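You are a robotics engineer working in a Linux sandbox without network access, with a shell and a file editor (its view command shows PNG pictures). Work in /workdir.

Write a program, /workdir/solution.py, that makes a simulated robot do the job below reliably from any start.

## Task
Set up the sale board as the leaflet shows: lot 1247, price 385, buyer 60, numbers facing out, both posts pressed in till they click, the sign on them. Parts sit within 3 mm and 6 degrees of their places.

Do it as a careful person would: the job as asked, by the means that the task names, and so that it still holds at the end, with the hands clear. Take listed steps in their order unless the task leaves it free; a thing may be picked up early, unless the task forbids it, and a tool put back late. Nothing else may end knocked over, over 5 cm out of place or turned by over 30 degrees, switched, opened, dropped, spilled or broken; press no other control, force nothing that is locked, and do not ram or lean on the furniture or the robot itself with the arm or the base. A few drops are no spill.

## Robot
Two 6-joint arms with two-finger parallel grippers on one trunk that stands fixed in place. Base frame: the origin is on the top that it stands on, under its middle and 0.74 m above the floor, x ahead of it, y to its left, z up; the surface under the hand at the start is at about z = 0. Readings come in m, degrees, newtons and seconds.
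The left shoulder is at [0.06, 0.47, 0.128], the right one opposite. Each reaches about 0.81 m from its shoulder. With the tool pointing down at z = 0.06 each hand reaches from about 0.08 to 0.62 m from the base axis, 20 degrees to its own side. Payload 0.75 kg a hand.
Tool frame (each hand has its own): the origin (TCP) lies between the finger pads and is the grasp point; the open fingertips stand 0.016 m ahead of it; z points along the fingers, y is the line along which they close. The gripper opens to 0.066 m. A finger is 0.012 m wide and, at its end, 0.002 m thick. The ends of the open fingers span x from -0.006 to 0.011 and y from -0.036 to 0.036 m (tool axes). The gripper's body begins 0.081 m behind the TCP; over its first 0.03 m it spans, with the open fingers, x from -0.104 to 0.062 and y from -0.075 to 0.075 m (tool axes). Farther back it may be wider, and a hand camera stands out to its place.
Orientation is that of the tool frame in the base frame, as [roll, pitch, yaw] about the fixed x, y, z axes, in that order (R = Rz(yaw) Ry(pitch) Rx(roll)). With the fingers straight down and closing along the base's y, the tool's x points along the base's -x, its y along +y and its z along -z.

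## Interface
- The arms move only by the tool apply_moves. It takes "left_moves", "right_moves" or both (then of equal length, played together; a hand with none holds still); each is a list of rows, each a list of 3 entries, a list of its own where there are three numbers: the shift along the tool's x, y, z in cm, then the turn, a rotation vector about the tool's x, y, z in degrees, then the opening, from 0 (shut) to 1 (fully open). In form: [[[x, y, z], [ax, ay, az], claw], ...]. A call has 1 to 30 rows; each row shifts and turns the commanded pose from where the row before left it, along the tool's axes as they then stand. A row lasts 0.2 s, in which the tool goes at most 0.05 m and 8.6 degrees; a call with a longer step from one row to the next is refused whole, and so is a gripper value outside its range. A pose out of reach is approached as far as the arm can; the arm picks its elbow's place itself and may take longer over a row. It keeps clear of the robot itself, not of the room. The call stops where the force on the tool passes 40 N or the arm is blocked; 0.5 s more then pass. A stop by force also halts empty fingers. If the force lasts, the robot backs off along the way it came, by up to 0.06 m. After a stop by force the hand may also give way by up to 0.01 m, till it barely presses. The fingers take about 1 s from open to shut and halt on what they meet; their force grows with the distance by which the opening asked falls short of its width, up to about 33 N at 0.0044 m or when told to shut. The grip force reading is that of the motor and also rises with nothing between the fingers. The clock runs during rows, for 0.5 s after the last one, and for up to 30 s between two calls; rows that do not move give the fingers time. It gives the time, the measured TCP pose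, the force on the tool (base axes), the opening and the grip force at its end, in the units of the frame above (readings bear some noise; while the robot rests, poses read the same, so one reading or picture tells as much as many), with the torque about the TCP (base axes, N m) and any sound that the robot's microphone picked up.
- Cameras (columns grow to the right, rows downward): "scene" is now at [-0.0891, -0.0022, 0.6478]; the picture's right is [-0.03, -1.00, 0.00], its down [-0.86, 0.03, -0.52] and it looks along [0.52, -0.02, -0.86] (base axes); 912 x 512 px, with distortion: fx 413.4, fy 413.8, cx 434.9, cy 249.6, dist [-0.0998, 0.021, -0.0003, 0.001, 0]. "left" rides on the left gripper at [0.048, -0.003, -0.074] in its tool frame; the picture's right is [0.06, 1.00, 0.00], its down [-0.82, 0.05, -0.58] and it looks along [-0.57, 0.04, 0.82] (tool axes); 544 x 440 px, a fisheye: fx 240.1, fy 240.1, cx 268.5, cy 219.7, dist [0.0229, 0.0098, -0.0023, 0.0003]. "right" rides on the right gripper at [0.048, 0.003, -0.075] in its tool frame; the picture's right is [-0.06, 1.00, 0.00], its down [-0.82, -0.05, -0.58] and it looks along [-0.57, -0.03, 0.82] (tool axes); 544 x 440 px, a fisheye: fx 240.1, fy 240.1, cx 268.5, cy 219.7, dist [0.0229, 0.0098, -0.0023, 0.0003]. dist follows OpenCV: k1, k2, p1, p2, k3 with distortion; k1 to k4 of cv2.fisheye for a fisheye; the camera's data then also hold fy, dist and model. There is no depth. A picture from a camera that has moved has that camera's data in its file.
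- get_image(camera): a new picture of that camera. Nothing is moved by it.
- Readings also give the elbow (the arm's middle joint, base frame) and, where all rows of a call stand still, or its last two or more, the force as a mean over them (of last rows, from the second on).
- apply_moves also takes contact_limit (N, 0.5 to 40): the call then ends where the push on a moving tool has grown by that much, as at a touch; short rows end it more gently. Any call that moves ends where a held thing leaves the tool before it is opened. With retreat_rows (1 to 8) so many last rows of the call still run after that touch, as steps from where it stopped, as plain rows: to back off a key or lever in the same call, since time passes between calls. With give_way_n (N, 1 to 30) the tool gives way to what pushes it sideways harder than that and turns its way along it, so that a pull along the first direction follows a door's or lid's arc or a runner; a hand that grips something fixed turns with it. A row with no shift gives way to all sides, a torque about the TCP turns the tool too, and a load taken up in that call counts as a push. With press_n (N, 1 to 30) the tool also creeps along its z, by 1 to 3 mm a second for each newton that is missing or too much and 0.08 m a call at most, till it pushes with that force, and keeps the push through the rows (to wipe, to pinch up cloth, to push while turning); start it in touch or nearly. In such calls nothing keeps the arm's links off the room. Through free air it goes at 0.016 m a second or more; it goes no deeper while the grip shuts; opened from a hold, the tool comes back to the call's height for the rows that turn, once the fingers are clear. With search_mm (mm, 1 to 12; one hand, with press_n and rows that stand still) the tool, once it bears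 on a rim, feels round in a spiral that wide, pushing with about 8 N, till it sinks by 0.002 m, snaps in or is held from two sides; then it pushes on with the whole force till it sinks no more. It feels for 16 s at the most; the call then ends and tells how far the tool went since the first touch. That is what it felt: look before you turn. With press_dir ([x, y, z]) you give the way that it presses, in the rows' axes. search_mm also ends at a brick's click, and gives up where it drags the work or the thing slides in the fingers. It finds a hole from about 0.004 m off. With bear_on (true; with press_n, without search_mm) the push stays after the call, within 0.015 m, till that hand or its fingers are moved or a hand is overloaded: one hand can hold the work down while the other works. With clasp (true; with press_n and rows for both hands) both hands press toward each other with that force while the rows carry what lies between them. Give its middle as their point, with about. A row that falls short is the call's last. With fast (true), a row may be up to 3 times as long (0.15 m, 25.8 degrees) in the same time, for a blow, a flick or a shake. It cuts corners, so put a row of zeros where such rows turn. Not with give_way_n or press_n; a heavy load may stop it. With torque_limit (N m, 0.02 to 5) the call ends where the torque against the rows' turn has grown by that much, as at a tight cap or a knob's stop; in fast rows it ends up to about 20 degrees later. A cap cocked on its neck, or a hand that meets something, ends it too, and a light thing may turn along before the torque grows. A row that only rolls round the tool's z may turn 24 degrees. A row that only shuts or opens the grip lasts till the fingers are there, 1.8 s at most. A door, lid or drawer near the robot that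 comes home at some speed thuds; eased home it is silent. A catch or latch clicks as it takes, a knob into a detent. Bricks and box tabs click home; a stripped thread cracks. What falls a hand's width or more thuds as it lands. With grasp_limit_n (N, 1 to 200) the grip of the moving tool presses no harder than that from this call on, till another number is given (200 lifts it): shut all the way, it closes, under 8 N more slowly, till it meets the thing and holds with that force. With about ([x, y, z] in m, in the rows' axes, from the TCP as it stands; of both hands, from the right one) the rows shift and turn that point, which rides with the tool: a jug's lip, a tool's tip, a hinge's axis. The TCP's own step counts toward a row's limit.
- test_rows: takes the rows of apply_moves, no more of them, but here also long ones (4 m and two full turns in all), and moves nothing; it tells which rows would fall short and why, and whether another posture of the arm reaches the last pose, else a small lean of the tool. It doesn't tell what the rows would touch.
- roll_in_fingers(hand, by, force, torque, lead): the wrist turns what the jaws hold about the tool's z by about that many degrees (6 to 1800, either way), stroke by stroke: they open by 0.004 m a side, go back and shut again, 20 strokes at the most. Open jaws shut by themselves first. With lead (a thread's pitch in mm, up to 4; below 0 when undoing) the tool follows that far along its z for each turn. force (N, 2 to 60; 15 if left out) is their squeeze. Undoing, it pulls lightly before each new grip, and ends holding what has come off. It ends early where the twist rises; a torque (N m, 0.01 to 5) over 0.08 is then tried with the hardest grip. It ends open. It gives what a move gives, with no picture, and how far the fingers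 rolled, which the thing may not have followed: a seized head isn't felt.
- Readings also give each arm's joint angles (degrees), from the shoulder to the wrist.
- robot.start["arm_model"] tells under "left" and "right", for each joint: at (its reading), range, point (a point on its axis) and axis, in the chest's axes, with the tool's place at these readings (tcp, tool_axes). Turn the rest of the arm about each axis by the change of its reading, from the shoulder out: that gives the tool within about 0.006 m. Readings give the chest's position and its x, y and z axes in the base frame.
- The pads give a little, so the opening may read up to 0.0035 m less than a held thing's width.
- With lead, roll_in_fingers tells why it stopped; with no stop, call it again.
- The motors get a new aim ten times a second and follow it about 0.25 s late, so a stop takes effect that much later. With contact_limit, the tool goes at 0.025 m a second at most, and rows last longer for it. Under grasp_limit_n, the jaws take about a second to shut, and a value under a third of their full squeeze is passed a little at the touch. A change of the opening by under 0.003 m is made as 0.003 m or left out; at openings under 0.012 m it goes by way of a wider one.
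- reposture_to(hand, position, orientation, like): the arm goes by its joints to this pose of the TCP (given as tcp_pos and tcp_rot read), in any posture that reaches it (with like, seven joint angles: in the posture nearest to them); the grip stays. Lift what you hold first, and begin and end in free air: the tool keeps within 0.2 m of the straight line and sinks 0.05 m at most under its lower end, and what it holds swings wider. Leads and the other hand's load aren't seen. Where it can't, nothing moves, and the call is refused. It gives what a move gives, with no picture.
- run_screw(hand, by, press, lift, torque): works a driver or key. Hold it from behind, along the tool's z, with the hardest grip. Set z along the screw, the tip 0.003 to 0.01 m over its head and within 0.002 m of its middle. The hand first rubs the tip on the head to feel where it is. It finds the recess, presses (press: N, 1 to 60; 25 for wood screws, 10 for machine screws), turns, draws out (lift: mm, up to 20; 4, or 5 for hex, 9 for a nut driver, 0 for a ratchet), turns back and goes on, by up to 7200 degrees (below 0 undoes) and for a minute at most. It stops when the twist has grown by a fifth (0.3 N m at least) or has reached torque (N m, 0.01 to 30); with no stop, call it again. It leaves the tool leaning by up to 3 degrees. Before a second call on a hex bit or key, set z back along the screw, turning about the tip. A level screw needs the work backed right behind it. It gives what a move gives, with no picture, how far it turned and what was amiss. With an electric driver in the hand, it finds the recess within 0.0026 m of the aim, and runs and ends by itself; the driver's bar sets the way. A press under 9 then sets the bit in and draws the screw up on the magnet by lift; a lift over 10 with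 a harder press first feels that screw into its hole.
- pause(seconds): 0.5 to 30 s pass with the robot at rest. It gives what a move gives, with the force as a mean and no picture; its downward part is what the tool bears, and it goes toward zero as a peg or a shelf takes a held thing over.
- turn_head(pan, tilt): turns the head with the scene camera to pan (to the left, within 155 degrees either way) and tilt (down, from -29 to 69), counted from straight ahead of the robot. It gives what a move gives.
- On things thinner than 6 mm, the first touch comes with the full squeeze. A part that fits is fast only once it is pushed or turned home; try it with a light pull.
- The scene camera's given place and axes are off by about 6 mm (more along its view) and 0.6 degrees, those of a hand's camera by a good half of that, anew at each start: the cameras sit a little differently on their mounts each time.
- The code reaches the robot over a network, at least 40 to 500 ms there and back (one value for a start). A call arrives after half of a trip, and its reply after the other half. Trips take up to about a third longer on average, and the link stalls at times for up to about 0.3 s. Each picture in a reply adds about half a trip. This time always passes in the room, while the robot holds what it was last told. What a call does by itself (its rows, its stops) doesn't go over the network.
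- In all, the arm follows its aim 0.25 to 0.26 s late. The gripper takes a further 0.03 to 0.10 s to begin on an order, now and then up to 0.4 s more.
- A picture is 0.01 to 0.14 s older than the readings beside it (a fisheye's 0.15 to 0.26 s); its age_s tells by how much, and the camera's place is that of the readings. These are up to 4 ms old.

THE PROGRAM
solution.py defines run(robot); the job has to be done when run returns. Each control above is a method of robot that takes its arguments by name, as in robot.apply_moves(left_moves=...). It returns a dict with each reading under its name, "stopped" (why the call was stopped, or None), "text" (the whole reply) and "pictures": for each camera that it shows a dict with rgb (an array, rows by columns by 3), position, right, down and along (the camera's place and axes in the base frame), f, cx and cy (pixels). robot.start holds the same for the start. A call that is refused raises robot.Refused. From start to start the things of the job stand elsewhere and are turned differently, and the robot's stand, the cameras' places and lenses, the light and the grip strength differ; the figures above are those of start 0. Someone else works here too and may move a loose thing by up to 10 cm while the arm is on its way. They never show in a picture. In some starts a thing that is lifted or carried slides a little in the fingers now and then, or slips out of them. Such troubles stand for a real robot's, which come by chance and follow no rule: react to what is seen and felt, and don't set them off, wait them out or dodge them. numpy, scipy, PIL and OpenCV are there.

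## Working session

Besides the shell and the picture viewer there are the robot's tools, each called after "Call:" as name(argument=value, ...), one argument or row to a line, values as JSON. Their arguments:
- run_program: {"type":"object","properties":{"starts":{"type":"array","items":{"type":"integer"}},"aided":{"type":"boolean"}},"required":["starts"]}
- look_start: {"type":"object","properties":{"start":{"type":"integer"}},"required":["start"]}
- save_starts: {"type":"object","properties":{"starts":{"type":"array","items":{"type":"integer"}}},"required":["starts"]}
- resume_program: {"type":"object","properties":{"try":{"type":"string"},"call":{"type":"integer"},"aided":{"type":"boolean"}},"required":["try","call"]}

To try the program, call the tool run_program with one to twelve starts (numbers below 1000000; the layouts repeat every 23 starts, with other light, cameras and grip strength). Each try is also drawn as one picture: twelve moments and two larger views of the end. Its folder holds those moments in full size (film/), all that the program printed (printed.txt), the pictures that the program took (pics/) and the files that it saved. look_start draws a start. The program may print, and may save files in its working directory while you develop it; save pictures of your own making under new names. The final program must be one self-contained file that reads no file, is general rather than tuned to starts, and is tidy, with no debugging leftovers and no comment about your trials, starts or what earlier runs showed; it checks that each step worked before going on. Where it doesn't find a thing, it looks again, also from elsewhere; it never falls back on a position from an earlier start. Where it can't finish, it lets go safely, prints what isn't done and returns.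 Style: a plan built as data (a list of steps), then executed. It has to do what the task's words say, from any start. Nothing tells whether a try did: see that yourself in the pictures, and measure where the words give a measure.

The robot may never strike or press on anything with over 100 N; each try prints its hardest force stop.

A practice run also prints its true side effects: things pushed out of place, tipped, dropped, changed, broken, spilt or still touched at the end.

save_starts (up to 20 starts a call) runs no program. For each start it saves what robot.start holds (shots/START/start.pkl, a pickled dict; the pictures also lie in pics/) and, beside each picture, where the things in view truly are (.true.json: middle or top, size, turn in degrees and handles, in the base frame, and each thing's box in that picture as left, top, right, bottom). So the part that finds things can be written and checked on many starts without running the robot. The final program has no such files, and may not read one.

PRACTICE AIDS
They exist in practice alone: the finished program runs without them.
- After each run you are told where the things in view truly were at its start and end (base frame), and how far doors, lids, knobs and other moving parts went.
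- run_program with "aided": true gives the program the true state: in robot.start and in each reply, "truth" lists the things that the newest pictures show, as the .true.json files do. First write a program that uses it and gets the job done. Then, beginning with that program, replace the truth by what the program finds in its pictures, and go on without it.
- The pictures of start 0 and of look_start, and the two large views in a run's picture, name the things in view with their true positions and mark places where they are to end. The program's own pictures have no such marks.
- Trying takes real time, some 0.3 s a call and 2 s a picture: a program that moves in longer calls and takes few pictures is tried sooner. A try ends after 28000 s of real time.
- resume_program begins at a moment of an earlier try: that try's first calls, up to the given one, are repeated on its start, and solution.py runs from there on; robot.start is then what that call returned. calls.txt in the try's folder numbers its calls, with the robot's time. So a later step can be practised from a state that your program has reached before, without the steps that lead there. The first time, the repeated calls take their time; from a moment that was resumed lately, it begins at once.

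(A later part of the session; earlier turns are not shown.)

View /workdir/dev/m0.png

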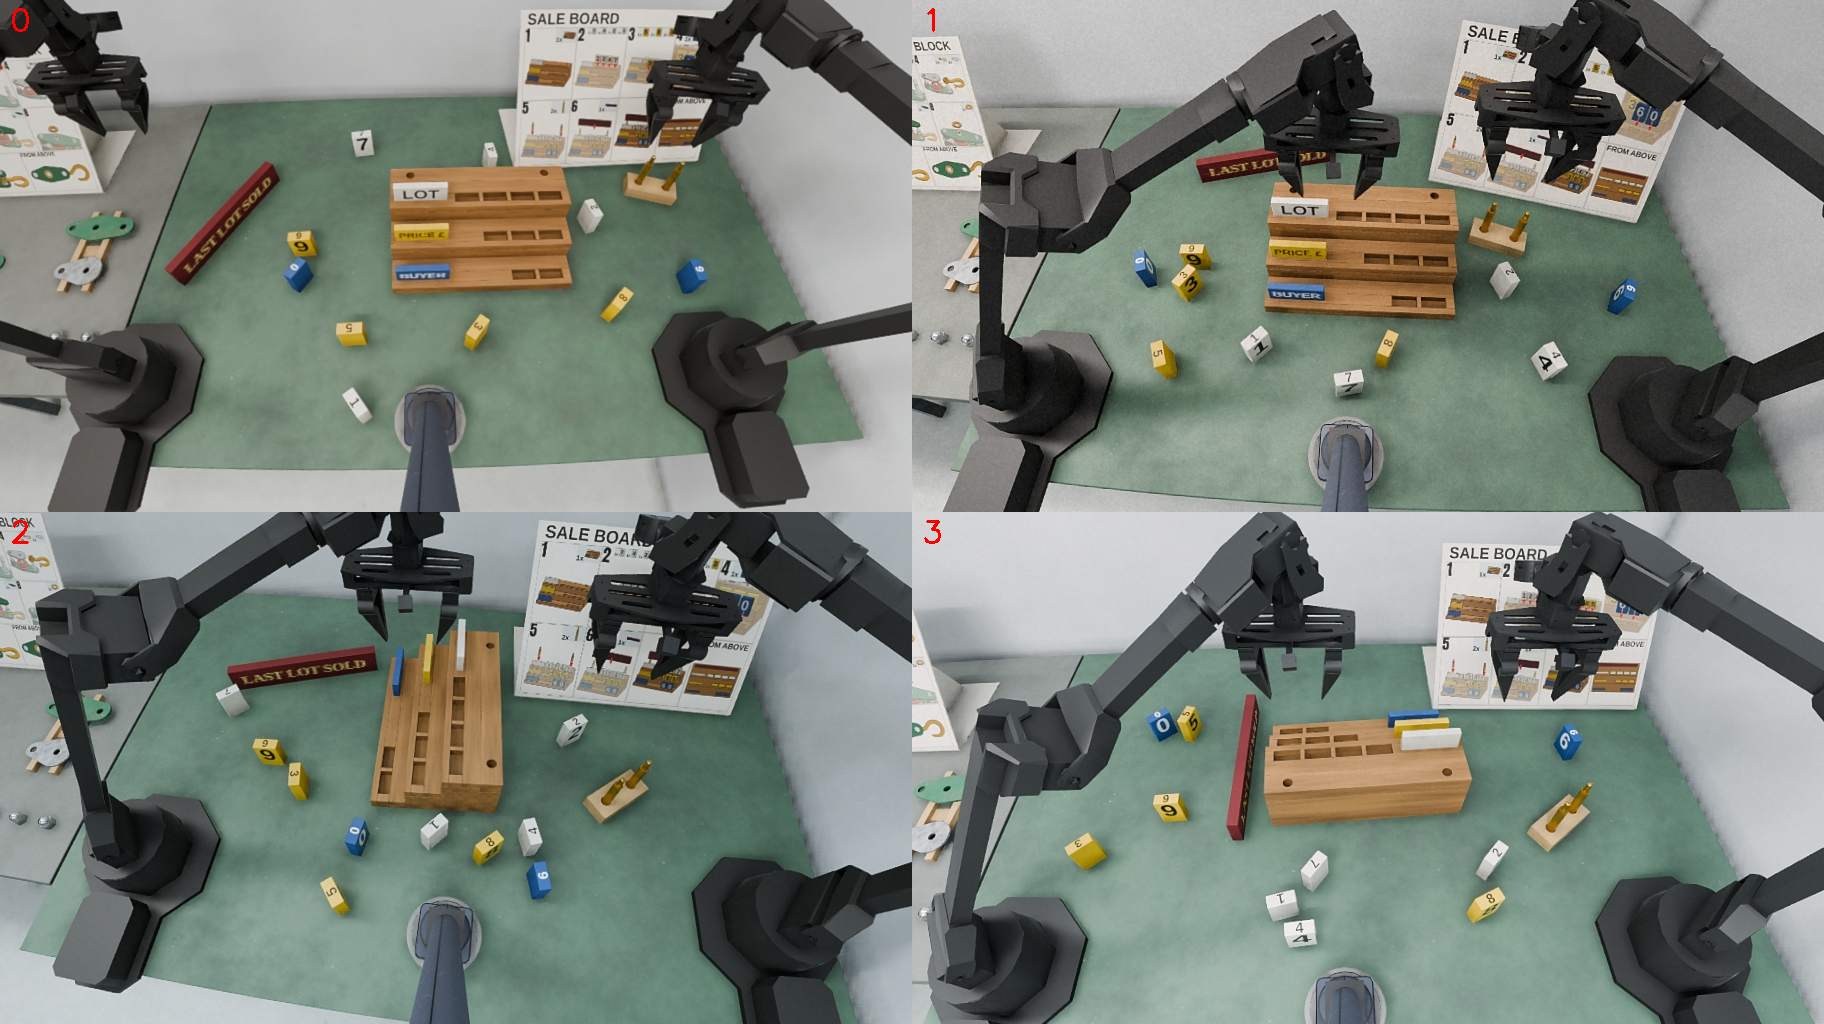

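View /workdir/dev/m1.png

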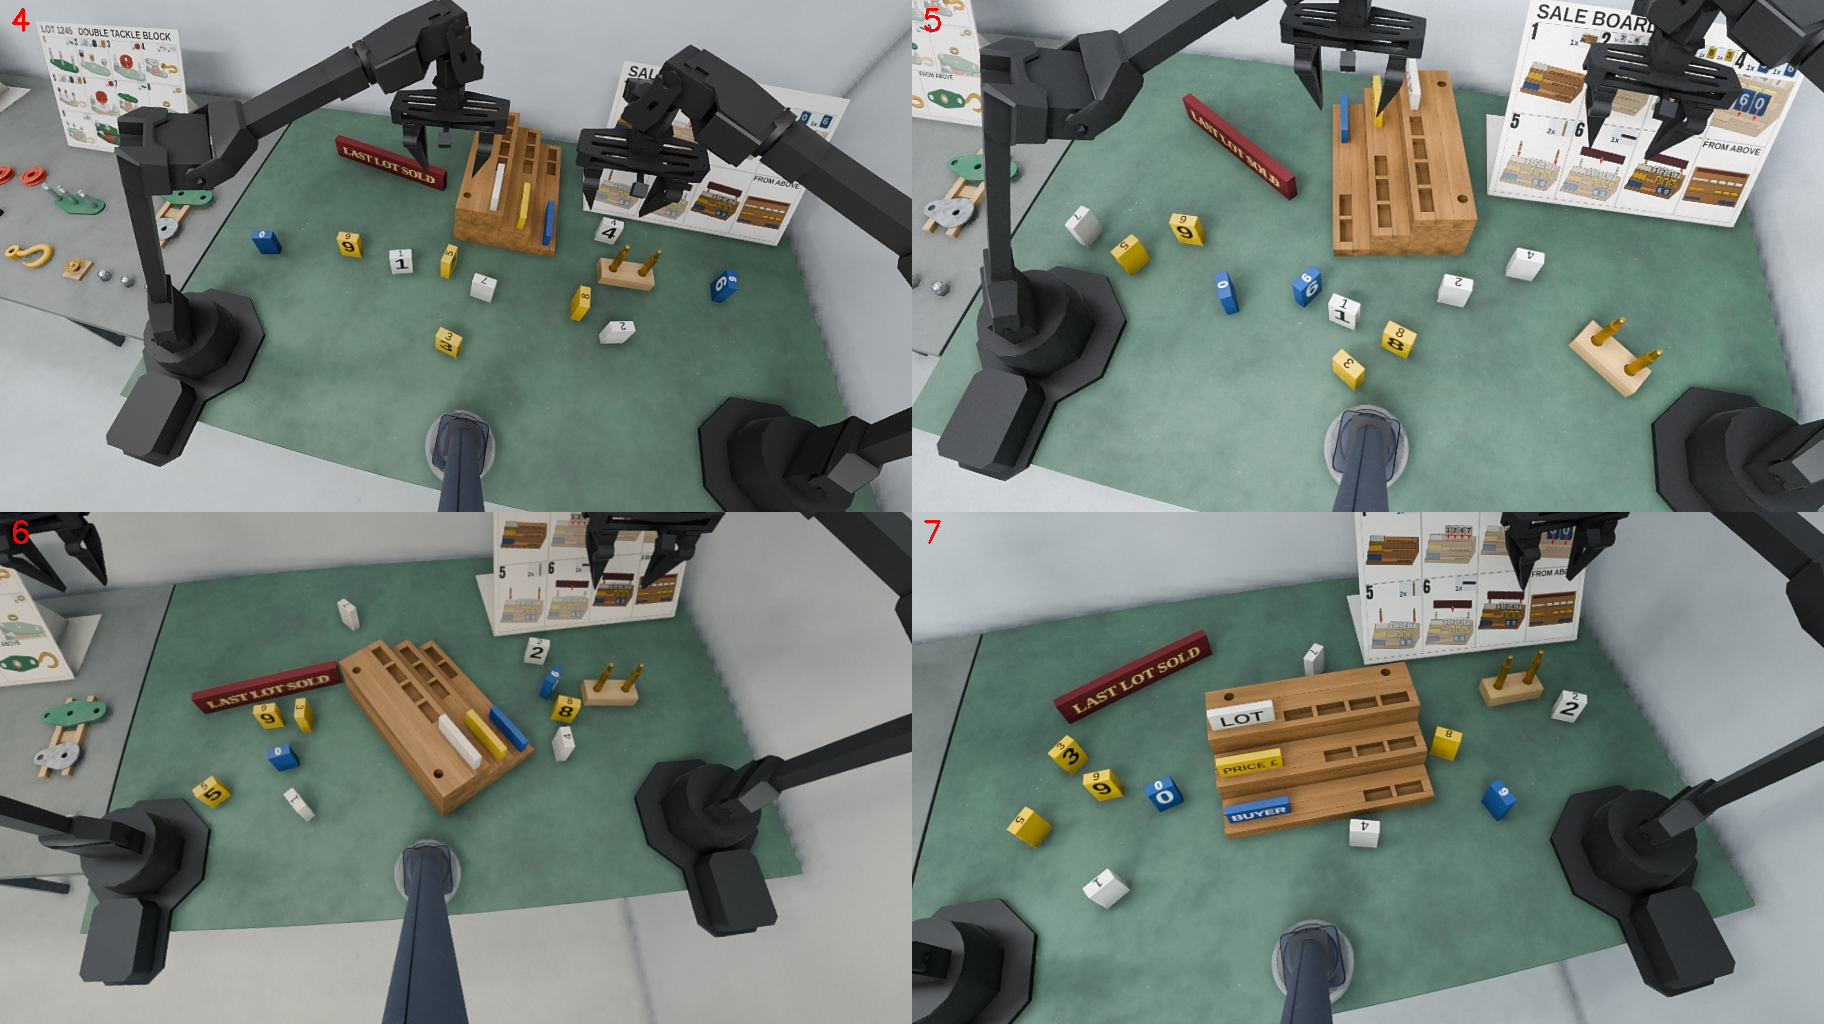

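View /workdir/dev/m2.png

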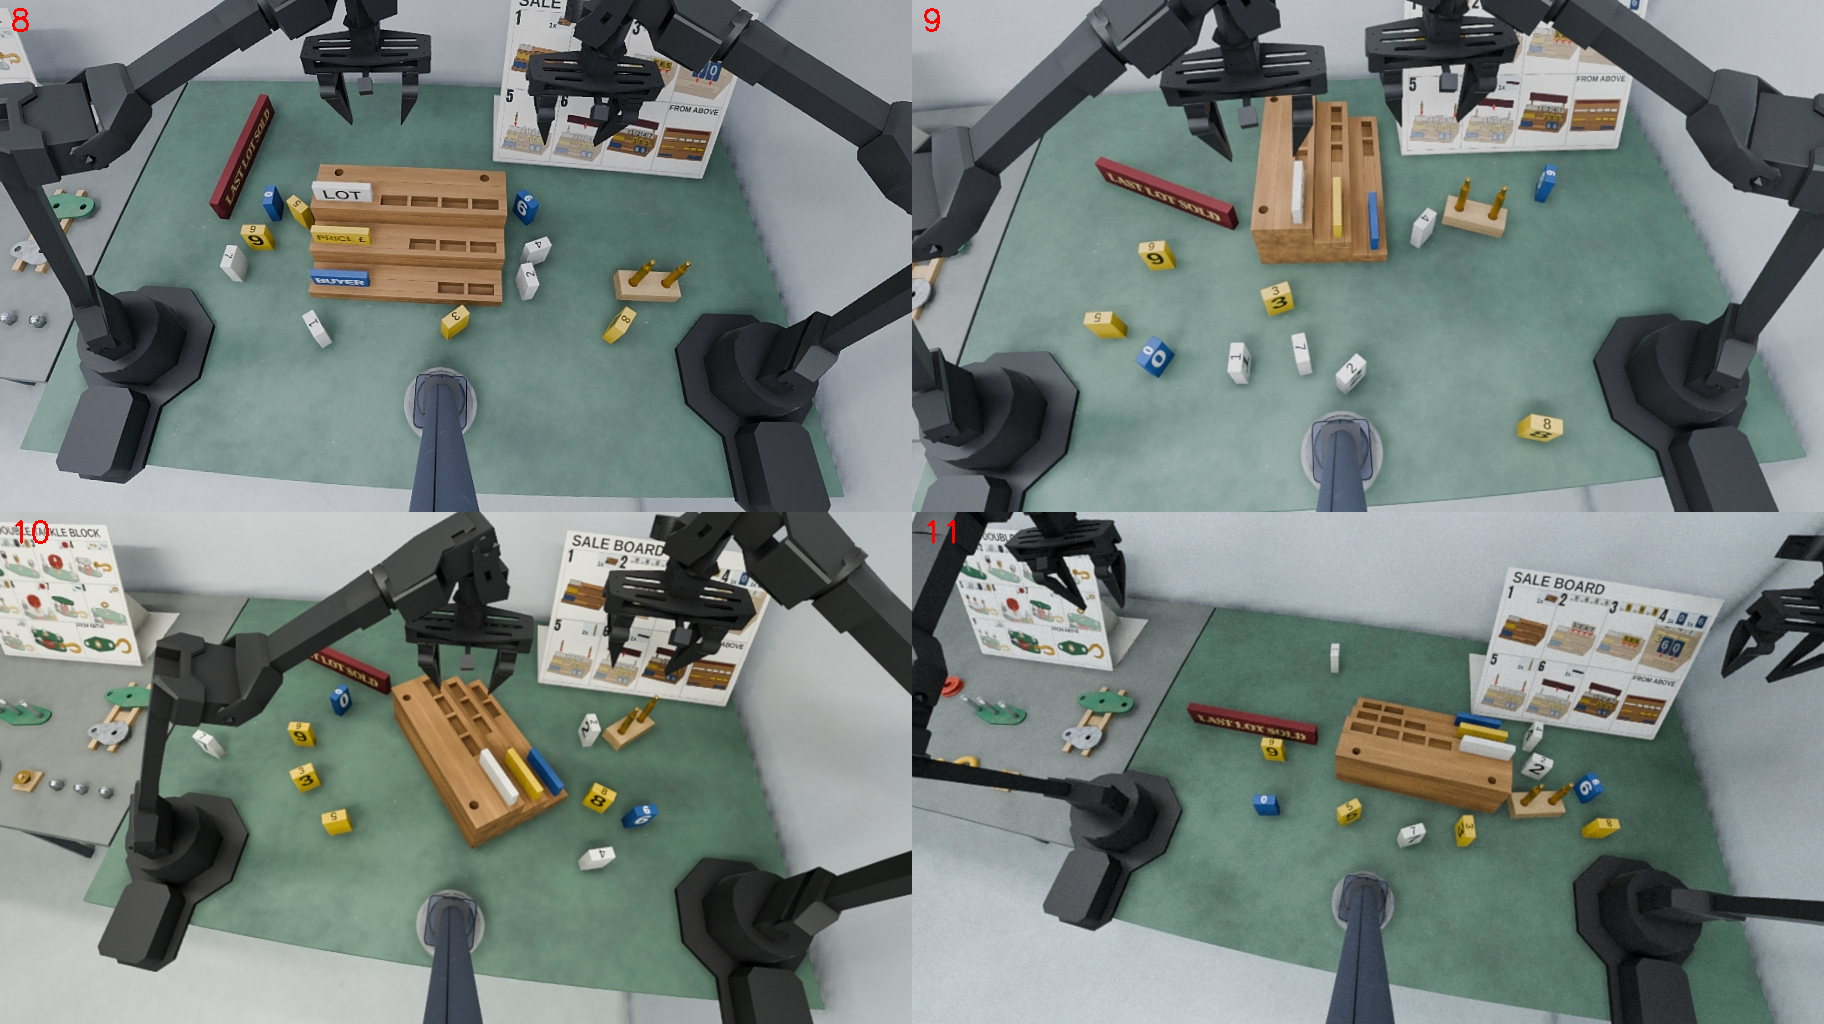

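View /workdir/dev/m3.png

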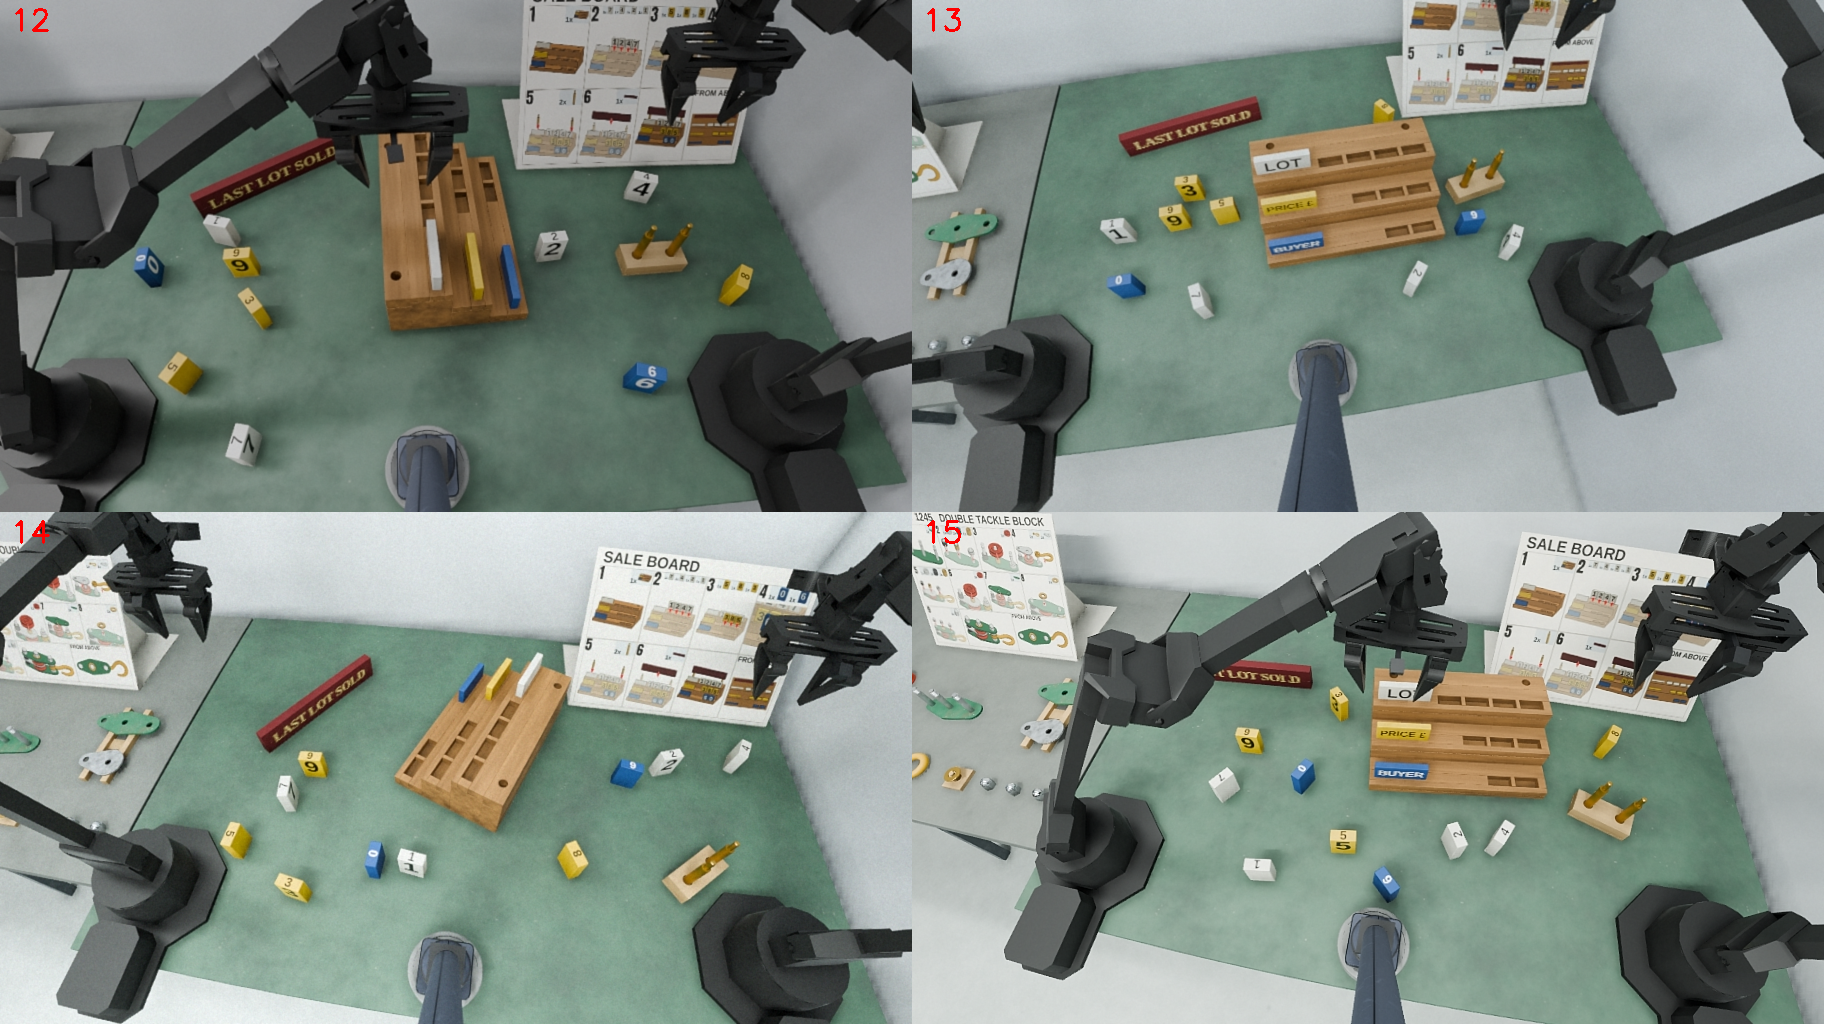

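View /workdir/dev/m4.png

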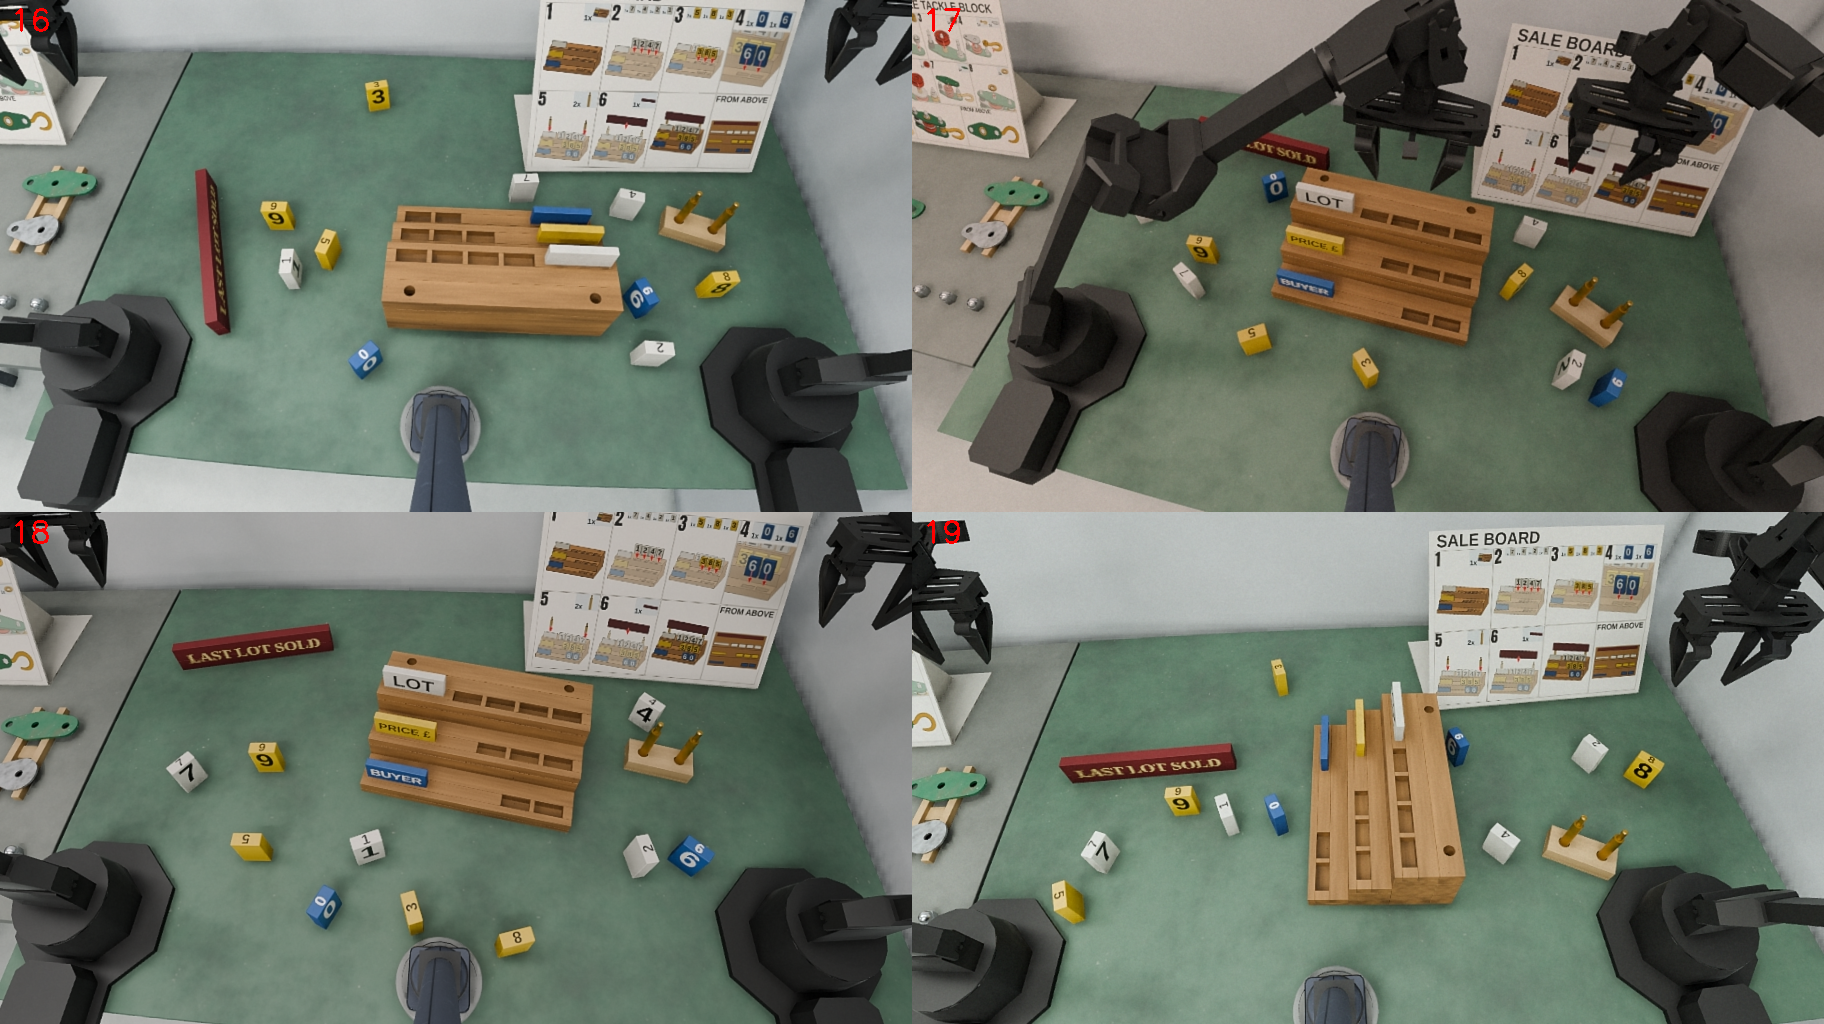

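View /workdir/dev/m5.png

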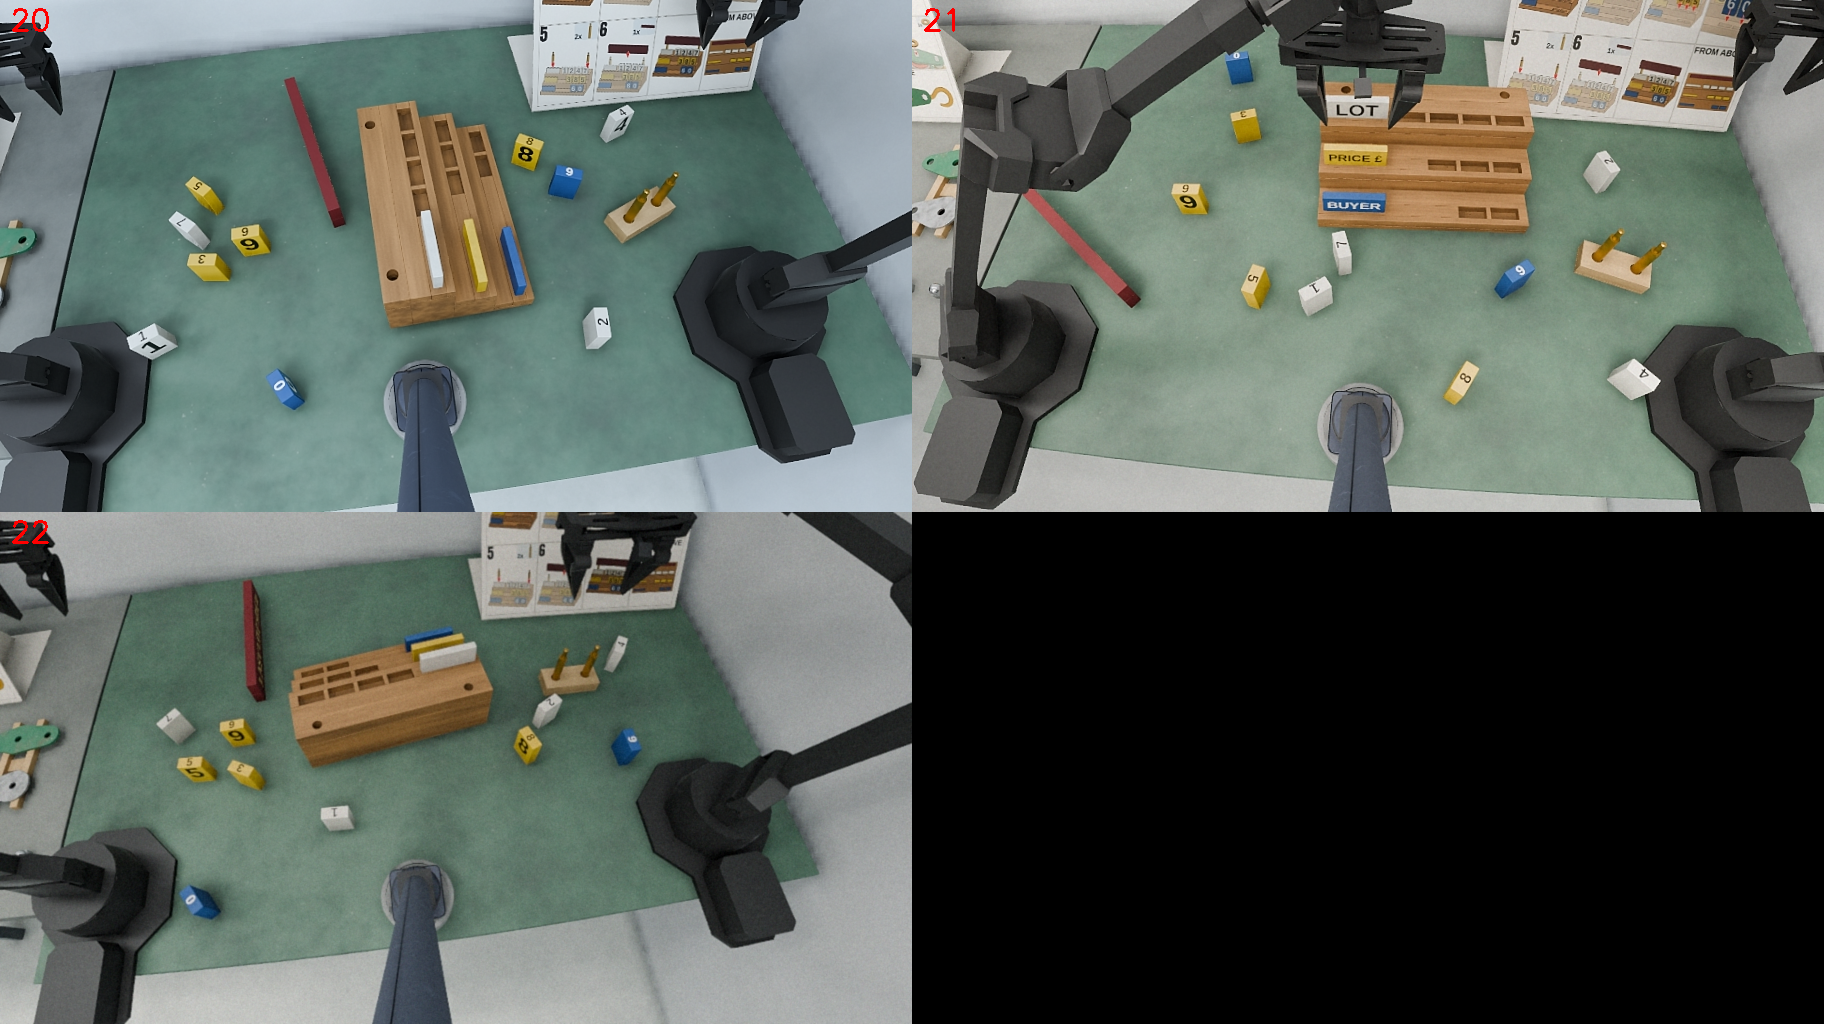

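```bash
cd /workdir
cat > solution.py <<'E'
import numpy as np, pickle, time
from scipy.spatial.transform import Rotation as Rot
LOG=[]
def rpy(r): return Rot.from_euler('xyz',r,degrees=True).as_matrix()
def down(yaw,pitch=0): return Rot.from_euler('z',yaw,degrees=True).as_matrix()@np.diag([-1.,1,-1])@Rot.from_euler('y',pitch,degrees=True).as_matrix()
def run(robot):
    st=robot.start
    cmd={h:[np.array(st[h+'_tcp_pos']),rpy(st[h+'_tcp_rot']),1.0] for h in('left','right')}
    def go(h,p,R,claw=None,tag='',step=0.03,**kw):
        p0,R0,c0=cmd[h]; claw=c0 if claw is None else claw
        rv=Rot.from_matrix(R0.T@R).as_rotvec(degrees=True)
        n=int(max(1,np.ceil(np.linalg.norm(np.array(p)-p0)/step),np.ceil(np.linalg.norm(rv)/8)))
        rows=[];Rk=R0
        for k in range(n):
            rows.append([list(Rk.T@(np.array(p)-p0)/n*100),list(rv/n),claw]); Rk=Rk@Rot.from_rotvec(rv/n,degrees=True).as_matrix()
        t0=time.time()
        r=robot.apply_moves(**{h+'_moves':rows},**kw)
        cmd[h]=[np.array(p,float),R,claw]
        e=np.array(r[h+'_tcp_pos'])-p
        er=Rot.from_matrix(rpy(r[h+'_tcp_rot'])@R.T).as_rotvec(degrees=True)
        print(tag,h,'t',r['t'],'cmd',np.round(p,4),'err mm',np.round(e*1000,1),'rot',np.round(er,1),'F',r[h+'_wrist_force'],r['stopped'],list(r['pictures']),round(time.time()-t0,2))
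        LOG.append((tag,h,np.array(p),R,r))
        return r
    def pic(c,tag=''):
        t0=time.time()
        r=robot.get_image(camera=c); LOG.append(('pic'+tag,c,None,None,r)); print('pic',c,r.get('t'),round(time.time()-t0,2),r.get('right_tcp_pos'))
        return r
    r=go('right',[0.36,-0.38,0.20],down(0,-45),tag='leaflet'); print(r['text']); print(r.keys())
    r=pic('right'); print(r['text']); print(r.keys())
    go('right',[0.45,-0.30,0.20],down(0,-40),tag='leaflet2'); pic('right')
    go('right',[0.45,-0.46,0.20],down(0,-40),tag='leaflet3'); pic('right')
    go('right',[0.36,-0.38,0.24],down(0),tag='up')
    go('right',[0.36,-0.12,0.24],down(0),tag='board'); pic('right')
    for k in range(4):
        go('right',cmd['right'][0]+[0.001,0,0],down(0),tag='x+1')
    for k in range(6):
        go('right',cmd['right'][0]+[-0.001,0,0],down(0),tag='x-1')
    for k in range(5):
        go('right',cmd['right'][0]+[0,0.001,0],down(0),tag='y+1')
    for k in range(5):
        go('right',cmd['right'][0]+[0,0,0.001],down(0),tag='z+1')
    pic('right'); pic('scene')
    pickle.dump(LOG,open('log.pkl','wb'))
E
```

```text
(no output)
```

Call:
run_program(
  starts=[0],
  aided=true,
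)

```text
start 0: the program ran to its end; ended at 27 s after 31 calls; force stops 0; side effects: none; picture: runs/004_start0/film.png
truly, at the start (base frame, m): stepped board middle [0.318, -0.094, 0.066], turned -90.0 degrees; figure three block middle [0.132, -0.076, 0.028], turned 142.0 degrees; figure one block middle [0.024, 0.105, 0.028], turned -144.0 degrees; figure zero block middle [0.242, 0.221, 0.028], turned 148.0 degrees; figure seven block middle [0.555, 0.131, 0.028], turned -82.0 degrees; figure five block middle [0.134, 0.121, 0.028], turned 92.0 degrees; figure four block middle [0.503, -0.132, 0.028], turned 8.0 degrees; figure six block middle [0.222, -0.466, 0.028], turned 2.0 degrees; figure eight block middle [0.173, -0.315, 0.028], turned 134.0 degrees; figure two block middle [0.355, -0.308, 0.028], turned 17.0 degrees; red sign middle [0.365, 0.381, 0.025], turned 151.0 degrees; brass post middle [0.443, -0.434, 0.052], turned -106.0 degrees; brass post middle [0.427, -0.487, 0.052], turned -106.0 degrees; post holder middle [0.435, -0.46, 0.012], turned -106.0 degrees; outer cheek middle [0.362, 0.653, 0.015], turned -90.0 degrees; leaflet middle [0.605, -0.39, 0.133], turned -86.0 degrees
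truly, at the end (base frame, m): stepped board middle [0.318, -0.094, 0.066], turned -90.0 degrees; figure three block middle [0.132, -0.076, 0.028], turned 142.0 degrees; figure one block middle [0.024, 0.105, 0.028], turned -144.0 degrees; figure zero block middle [0.242, 0.221, 0.028], turned 148.0 degrees; figure seven block middle [0.555, 0.131, 0.028], turned -82.0 degrees; figure five block middle [0.134, 0.121, 0.028], turned 92.0 degrees; figure four block middle [0.503, -0.132, 0.028], turned 8.0 degrees; figure six block middle [0.222, -0.466, 0.028], turned 2.0 degrees; figure eight block middle [0.173, -0.315, 0.028], turned 134.0 degrees; figure two block middle [0.355, -0.308, 0.028], turned 17.0 degrees; red sign middle [0.365, 0.381, 0.025], turned 151.0 degrees; brass post middle [0.443, -0.434, 0.052], turned -106.0 degrees; brass post middle [0.427, -0.487, 0.052], turned -106.0 degrees; outer cheek middle [0.362, 0.653, 0.015], turned -90.0 degrees; plate rest middle [0.315, 0.655, 0.006], turned -90.0 degrees; middle cheek middle [0.265, 0.659, 0.014], turned -90.0 degrees
ne
x+1 right t 10.9 cmd [ 0.361 -0.12   0.24 ] err mm [-3.   0.8 -1.7] rot [-0.3 -0.4  0.2] F [-8.0, -10.1, -6.9] None [] 1.18
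x+1 right t 11.8 cmd [ 0.362 -0.12   0.24 ] err mm [-2.9  0.8 -1.6] rot [-0.3 -0.4  0.2] F [-8.9, -10.3, -6.8] None [] 1.87
x+1 right t 12.6 cmd [ 0.363 -0.12   0.24 ] err mm [-2.3  0.2 -1.3] rot [-0.3 -0.4  0.1] F [-9.6, -10.2, -6.1] None [] 1.15
x+1 right t 13.4 cmd [ 0.364 -0.12   0.24 ] err mm [-2.1  0.4  0. ] rot [-0.3 -0.4  0.2] F [-8.6, -11.0, -7.4] None [] 1.19
x-1 right t 14.2 cmd [ 0.363 -0.12   0.24 ] err mm [-1.   0.3  0. ] rot [-0.3 -0.4  0.1] F [-2.9, -3.5, -0.4] None [] 1.12
x-1 right t 15.1 cmd [ 0.362 -0.12   0.24 ] err mm [0.  0.3 0. ] rot [-0.3 -0.4  0.1] F [-2.5, -2.2, -0.9] None [] 1.18
x-1 right t 15.9 cmd [ 0.361 -0.12   0.24 ] err mm [ 1.   0.3 -0.5] rot [-0.4 -0.3  0.1] F [4.8, 4.7, 5.1] None [] 1.03
x-1 right t 16.7 cmd [ 0.36 -0.12  0.24] err mm [ 1.9  0.3 -0.8] rot [-0.4 -0.3  0.1] F [3.4, 4.6, 5.0] None [] 1.14
x-1 right t 17.6 cmd [ 0.359 -0.12   0.24 ] err mm [ 2.1  0.5 -1.7] rot [-0.5 -0.2  0.1] F [6.5, 6.3, 5.7] None [] 1.72
x-1 right t 18.4 cmd [ 0.358 -0.12   0.24 ] err mm [ 1.6  1.3 -2.4] rot [-0.6 -0.2  0.1] F [6.9, 7.9, 5.8] None [] 1.1
y+1 right t 19.2 cmd [ 0.358 -0.119  0.24 ] err mm [ 1.5  0.3 -2.4] rot [-0.6 -0.2  0.1] F [1.9, 2.6, 1.4] None [] 0.94
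y+1 right t 20.0 cmd [ 0.358 -0.118  0.24 ] err mm [ 1.1 -0.4 -2.4] rot [-0.6 -0.2  0.1] F [-1.8, -3.0, -2.4] None [] 0.99
y+1 right t 20.9 cmd [ 0.358 -0.117  0.24 ] err mm [ 1.7 -1.  -1.1] rot [-0.4 -0.3  0.1] F [-8.1, -9.6, -5.7] None [] 0.87
y+1 right t 21.7 cmd [ 0.358 -0.116  0.24 ] err mm [ 1.4 -1.7 -1. ] rot [-0.4 -0.3  0.1] F [-4.8, -5.7, -2.3] None [] 0.76
y+1 right t 22.5 cmd [ 0.358 -0.115  0.24 ] err mm [ 0.3 -1.8 -0.5] rot [-0.4 -0.3  0.1] F [-8.8, -10.8, -7.1] None [] 0.8
z+1 right t 23.3 cmd [ 0.358 -0.115  0.241] err mm [ 0.3 -1.7 -1.4] rot [-0.4 -0.3  0.1] F [-7.3, -10.1, -6.6] None [] 1.86
z+1 right t 24.1 cmd [ 0.358 -0.115  0.242] err mm [-0.4 -1.2 -1.7] rot [-0.4 -0.3  0.1] F [-8.3, -11.0, -7.1] None [] 1.18
z+1 right t 25.0 cmd [ 0.358 -0.115  0.243] err mm [-0.2 -1.1 -1.2] rot [-0.4 -0.4 -0. ] F [-9.1, -11.0, -7.6] None [] 1.12
z+1 right t 25.8 cmd [ 0.358 -0.115  0.244] err mm [-0.6 -1.1 -1.6] rot [-0.4 -0.3 -0. ] F [-9.2, -10.4, -6.9] None [] 1.15
z+1 right t 26.6 cmd [ 0.358 -0.115  0.245] err mm [-0.3 -0.7 -0.3] rot [-0.3 -0.4 -0. ] F [-9.3, -11.2, -7.6] None [] 1.19
pic right None 1.58 None
pic scene None 1.91 None
```

```bash
cd /workdir/runs/004_start0; ls -R . | head -60; head -c 5000 printed.txt; cat calls.txt | head
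```

```text
.:
calls.txt
film
film.png
log.pkl
pics
printed.txt
solution.py

./film:
00_0s.png
01_6s.png
02_6s.png
03_11s.png
04_11s.png
05_17s.png
06_17s.png
07_23s.png
08_23s.png
09_27s.png
10_27s.png
11_27s.png

./pics:
000_left.json
000_left.png
000_right.json
000_right.png
000_scene.json
000_scene.png
002_right.json
002_right.png
004_right.json
004_right.png
007_right.json
007_right.png
010_right.json
010_right.png
034_right.json
034_right.png
035_scene.json
035_scene.png
leaflet right t 1.8 cmd [ 0.36 -0.38  0.2 ] err mm [ 0.5 -0.6 -0.1] rot [ 0.2  0.5 -0.6] F [6.2, 2.4, 2.1] None [] 2.7
t: 1.8
left_tcp_pos: [0.3956, 0.4694, 0.2413]
left_tcp_rot: [179.9, -0.9, 180.0]
left_wrist_force: [-0.8, -0.1, 1.8]
left_moment: [0.03, 0.11, 0.02]
left_gripper_width: 0.066
left_grasp_force: 0.0
left_joint angles: [0.2, -3.9, 0.0, 92.1, -0.1, 92.7, 0.1]
left_elbow: [0.099, 0.47, 0.431]
right_tcp_pos: [0.3605, -0.3806, 0.1999]
right_tcp_rot: [179.7, 44.5, 179.2]
right_wrist_force: [6.2, 2.4, 2.1]
right_moment: [-0.03, 0.17, -0.1]
right_gripper_width: 0.066
right_grasp_force: 0.1
right_joint angles: [29.4, -31.7, 0.0, 135.6, -32.4, 40.4, 48.3]
right_elbow: [-0.033, -0.5219, 0.415]
right joints allow a turn about the tool's z of: [120.0, -220.0]
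chest position: [0.0, 0.0001, 0.128]
chest axes: [[1.0, 0.0, 0.0], [0.0, 1.0, 0.0], [0.0, 0.0, 1.0]]
head pan, tilt: [-1.8, 58.9]
dict_keys(['stopped', 'text', 't', 'left_tcp_pos', 'left_tcp_rot', 'left_wrist_force', 'left_moment', 'left_gripper_width', 'left_grasp_force', 'left_joint angles', 'left_elbow', 'right_tcp_pos', 'right_tcp_rot', 'right_wrist_force', 'right_moment', 'right_gripper_width', 'right_grasp_force', 'right_joint angles', 'right_elbow', "right joints allow a turn about the tool's z of", 'chest position', 'chest axes', 'head pan, tilt', 'truth', 'pictures'])
pic right None 1.62 None
taken
dict_keys(['stopped', 'text', 'taken', 'truth', 'pictures'])
leaflet2 right t 3.6 cmd [ 0.45 -0.3   0.2 ] err mm [ 0.1 -1.9  0.1] rot [-0.1  0.  -0.4] F [-6.1, -4.5, -3.4] None [] 2.51
pic right None 1.49 None
leaflet3 right t 5.7 cmd [ 0.45 -0.46  0.2 ] err mm [ 0.7  2.3 -3.7] rot [-0.2  0.7 -0. ] F [7.9, 1.1, 1.6] None [] 2.48
pic right None 2.28 None
up right t 7.5 cmd [ 0.36 -0.38  0.24] err mm [-3.1 -2.5  0. ] rot [-0.2 -0.6  0.1] F [-6.9, -2.0, -4.0] None [] 2.38
board right t 9.9 cmd [ 0.36 -0.12  0.24] err mm [-4.1  0.1 -2.4] rot [-0.3 -0.3  0.3] F [-8.7, -10.3, -6.5] None [] 3.31
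pic right None 1.64 None
x+1 right t 10.9 cmd [ 0.361 -0.12   0.24 ] err mm [-3.   0.8 -1.7] rot [-0.3 -0.4  0.2] F [-8.0, -10.1, -6.9] None [] 1.18
x+1 right t 11.8 cmd [ 0.362 -0.12   0.24 ] err mm [-2.9  0.8 -1.6] rot [-0.3 -0.4  0.2] F [-8.9, -10.3, -6.8] None [] 1.87
x+1 right t 12.6 cmd [ 0.363 -0.12   0.24 ] err mm [-2.3  0.2 -1.3] rot [-0.3 -0.4  0.1] F [-9.6, -10.2, -6.1] None [] 1.15
x+1 right t 13.4 cmd [ 0.364 -0.12   0.24 ] err mm [-2.1  0.4  0. ] rot [-0.3 -0.4  0.2] F [-8.6, -11.0, -7.4] None [] 1.19
x-1 right t 14.2 cmd [ 0.363 -0.12   0.24 ] err mm [-1.   0.3  0. ] rot [-0.3 -0.4  0.1] F [-2.9, -3.5, -0.4] None [] 1.12
x-1 right t 15.1 cmd [ 0.362 -0.12   0.24 ] err mm [0.  0.3 0. ] rot [-0.3 -0.4  0.1] F [-2.5, -2.2, -0.9] None [] 1.18
x-1 right t 15.9 cmd [ 0.361 -0.12   0.24 ] err mm [ 1.   0.3 -0.5] rot [-0.4 -0.3  0.1] F [4.8, 4.7, 5.1] None [] 1.03
x-1 right t 16.7 cmd [ 0.36 -0.12  0.24] err mm [ 1.9  0.3 -0.8] rot [-0.4 -0.3  0.1] F [3.4, 4.6, 5.0] None [] 1.14
x-1 right t 17.6 cmd [ 0.359 -0.12   0.24 ] err mm [ 2.1  0.5 -1.7] rot [-0.5 -0.2  0.1] F [6.5, 6.3, 5.7] None [] 1.72
x-1 right t 18.4 cmd [ 0.358 -0.12   0.24 ] err mm [ 1.6  1.3 -2.4] rot [-0.6 -0.2  0.1] F [6.9, 7.9, 5.8] None [] 1.1
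y+1 right t 19.2 cmd [ 0.358 -0.119  0.24 ] err mm [ 1.5  0.3 -2.4] rot [-0.6 -0.2  0.1] F [1.9, 2.6, 1.4] None [] 0.94
y+1 right t 20.0 cmd [ 0.358 -0.118  0.24 ] err mm [ 1.1 -0.4 -2.4] rot [-0.6 -0.2  0.1] F [-1.8, -3.0, -2.4] None [] 0.99
y+1 right t 20.9 cmd [ 0.358 -0.117  0.24 ] err mm [ 1.7 -1.  -1.1] rot [-0.4 -0.3  0.1] F [-8.1, -9.6, -5.7] None [] 0.87
y+1 right t 21.7 cmd [ 0.358 -0.116  0.24 ] err mm [ 1.4 -1.7 -1. ] rot [-0.4 -0.3  0.1] F [-4.8, -5.7, -2.3] None [] 0.76
y+1 right t 22.5 cmd [ 0.358 -0.115  0.24 ] err mm [ 0.3 -1.8 -0.5] rot [-0.4 -0.3  0.1] F [-8.8, -10.8, -7.1] None [] 0.8
z+1 right t 23.3 cmd [ 0.358 -0.115  0.241] err mm [ 0.3 -1.7 -1.4] rot [-0.4 -0.3  0.1] F [-7.3, -10.1, -6.6] None [] 1.86
z+1 right t 24.1 cmd [ 0.358 -0.115  0.242] err mm [-0.4 -1.2 -1.7] rot [-0.4 -0.3  0.1] F [-8.3, -11.0, -7.1] None [] 1.18
z+1 right t 25.0 cmd [ 0.358 -0.115  0.243] err mm [-0.2 -1.1 -1.2] rot [-0.4 -0.4 -0. ] F [-9.1, -11.0, -7.6] None [] 1.12
z+1 right t 25.8 cmd [ 0.358 -0.115  0.244] err mm [-0.6 -1.1 -1.6] rot [-0.4 -0.3 -0. ] F [-9.2, -10.4, -6.9] None [] 1.15
z+1 right t 26.6 cmd [ 0.358 -0.115  0.245] err mm [-0.3 -0.7 -0.3] rot [-0.3 -0.4 -0. ] F [-9.3, -11.2, -7.6] None [] 1.19
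pic right None 1.58 None
pic scene None 1.91 None
1 1.8 s apply_moves
2 1.9 s get_image
3 3.6 s apply_moves
4 3.8 s get_image
5 5.7 s apply_moves
6 5.8 s get_image
7 7.5 s apply_moves
8 9.9 s apply_moves
9 10.0 s get_image
10 10.9 s apply_moves
```

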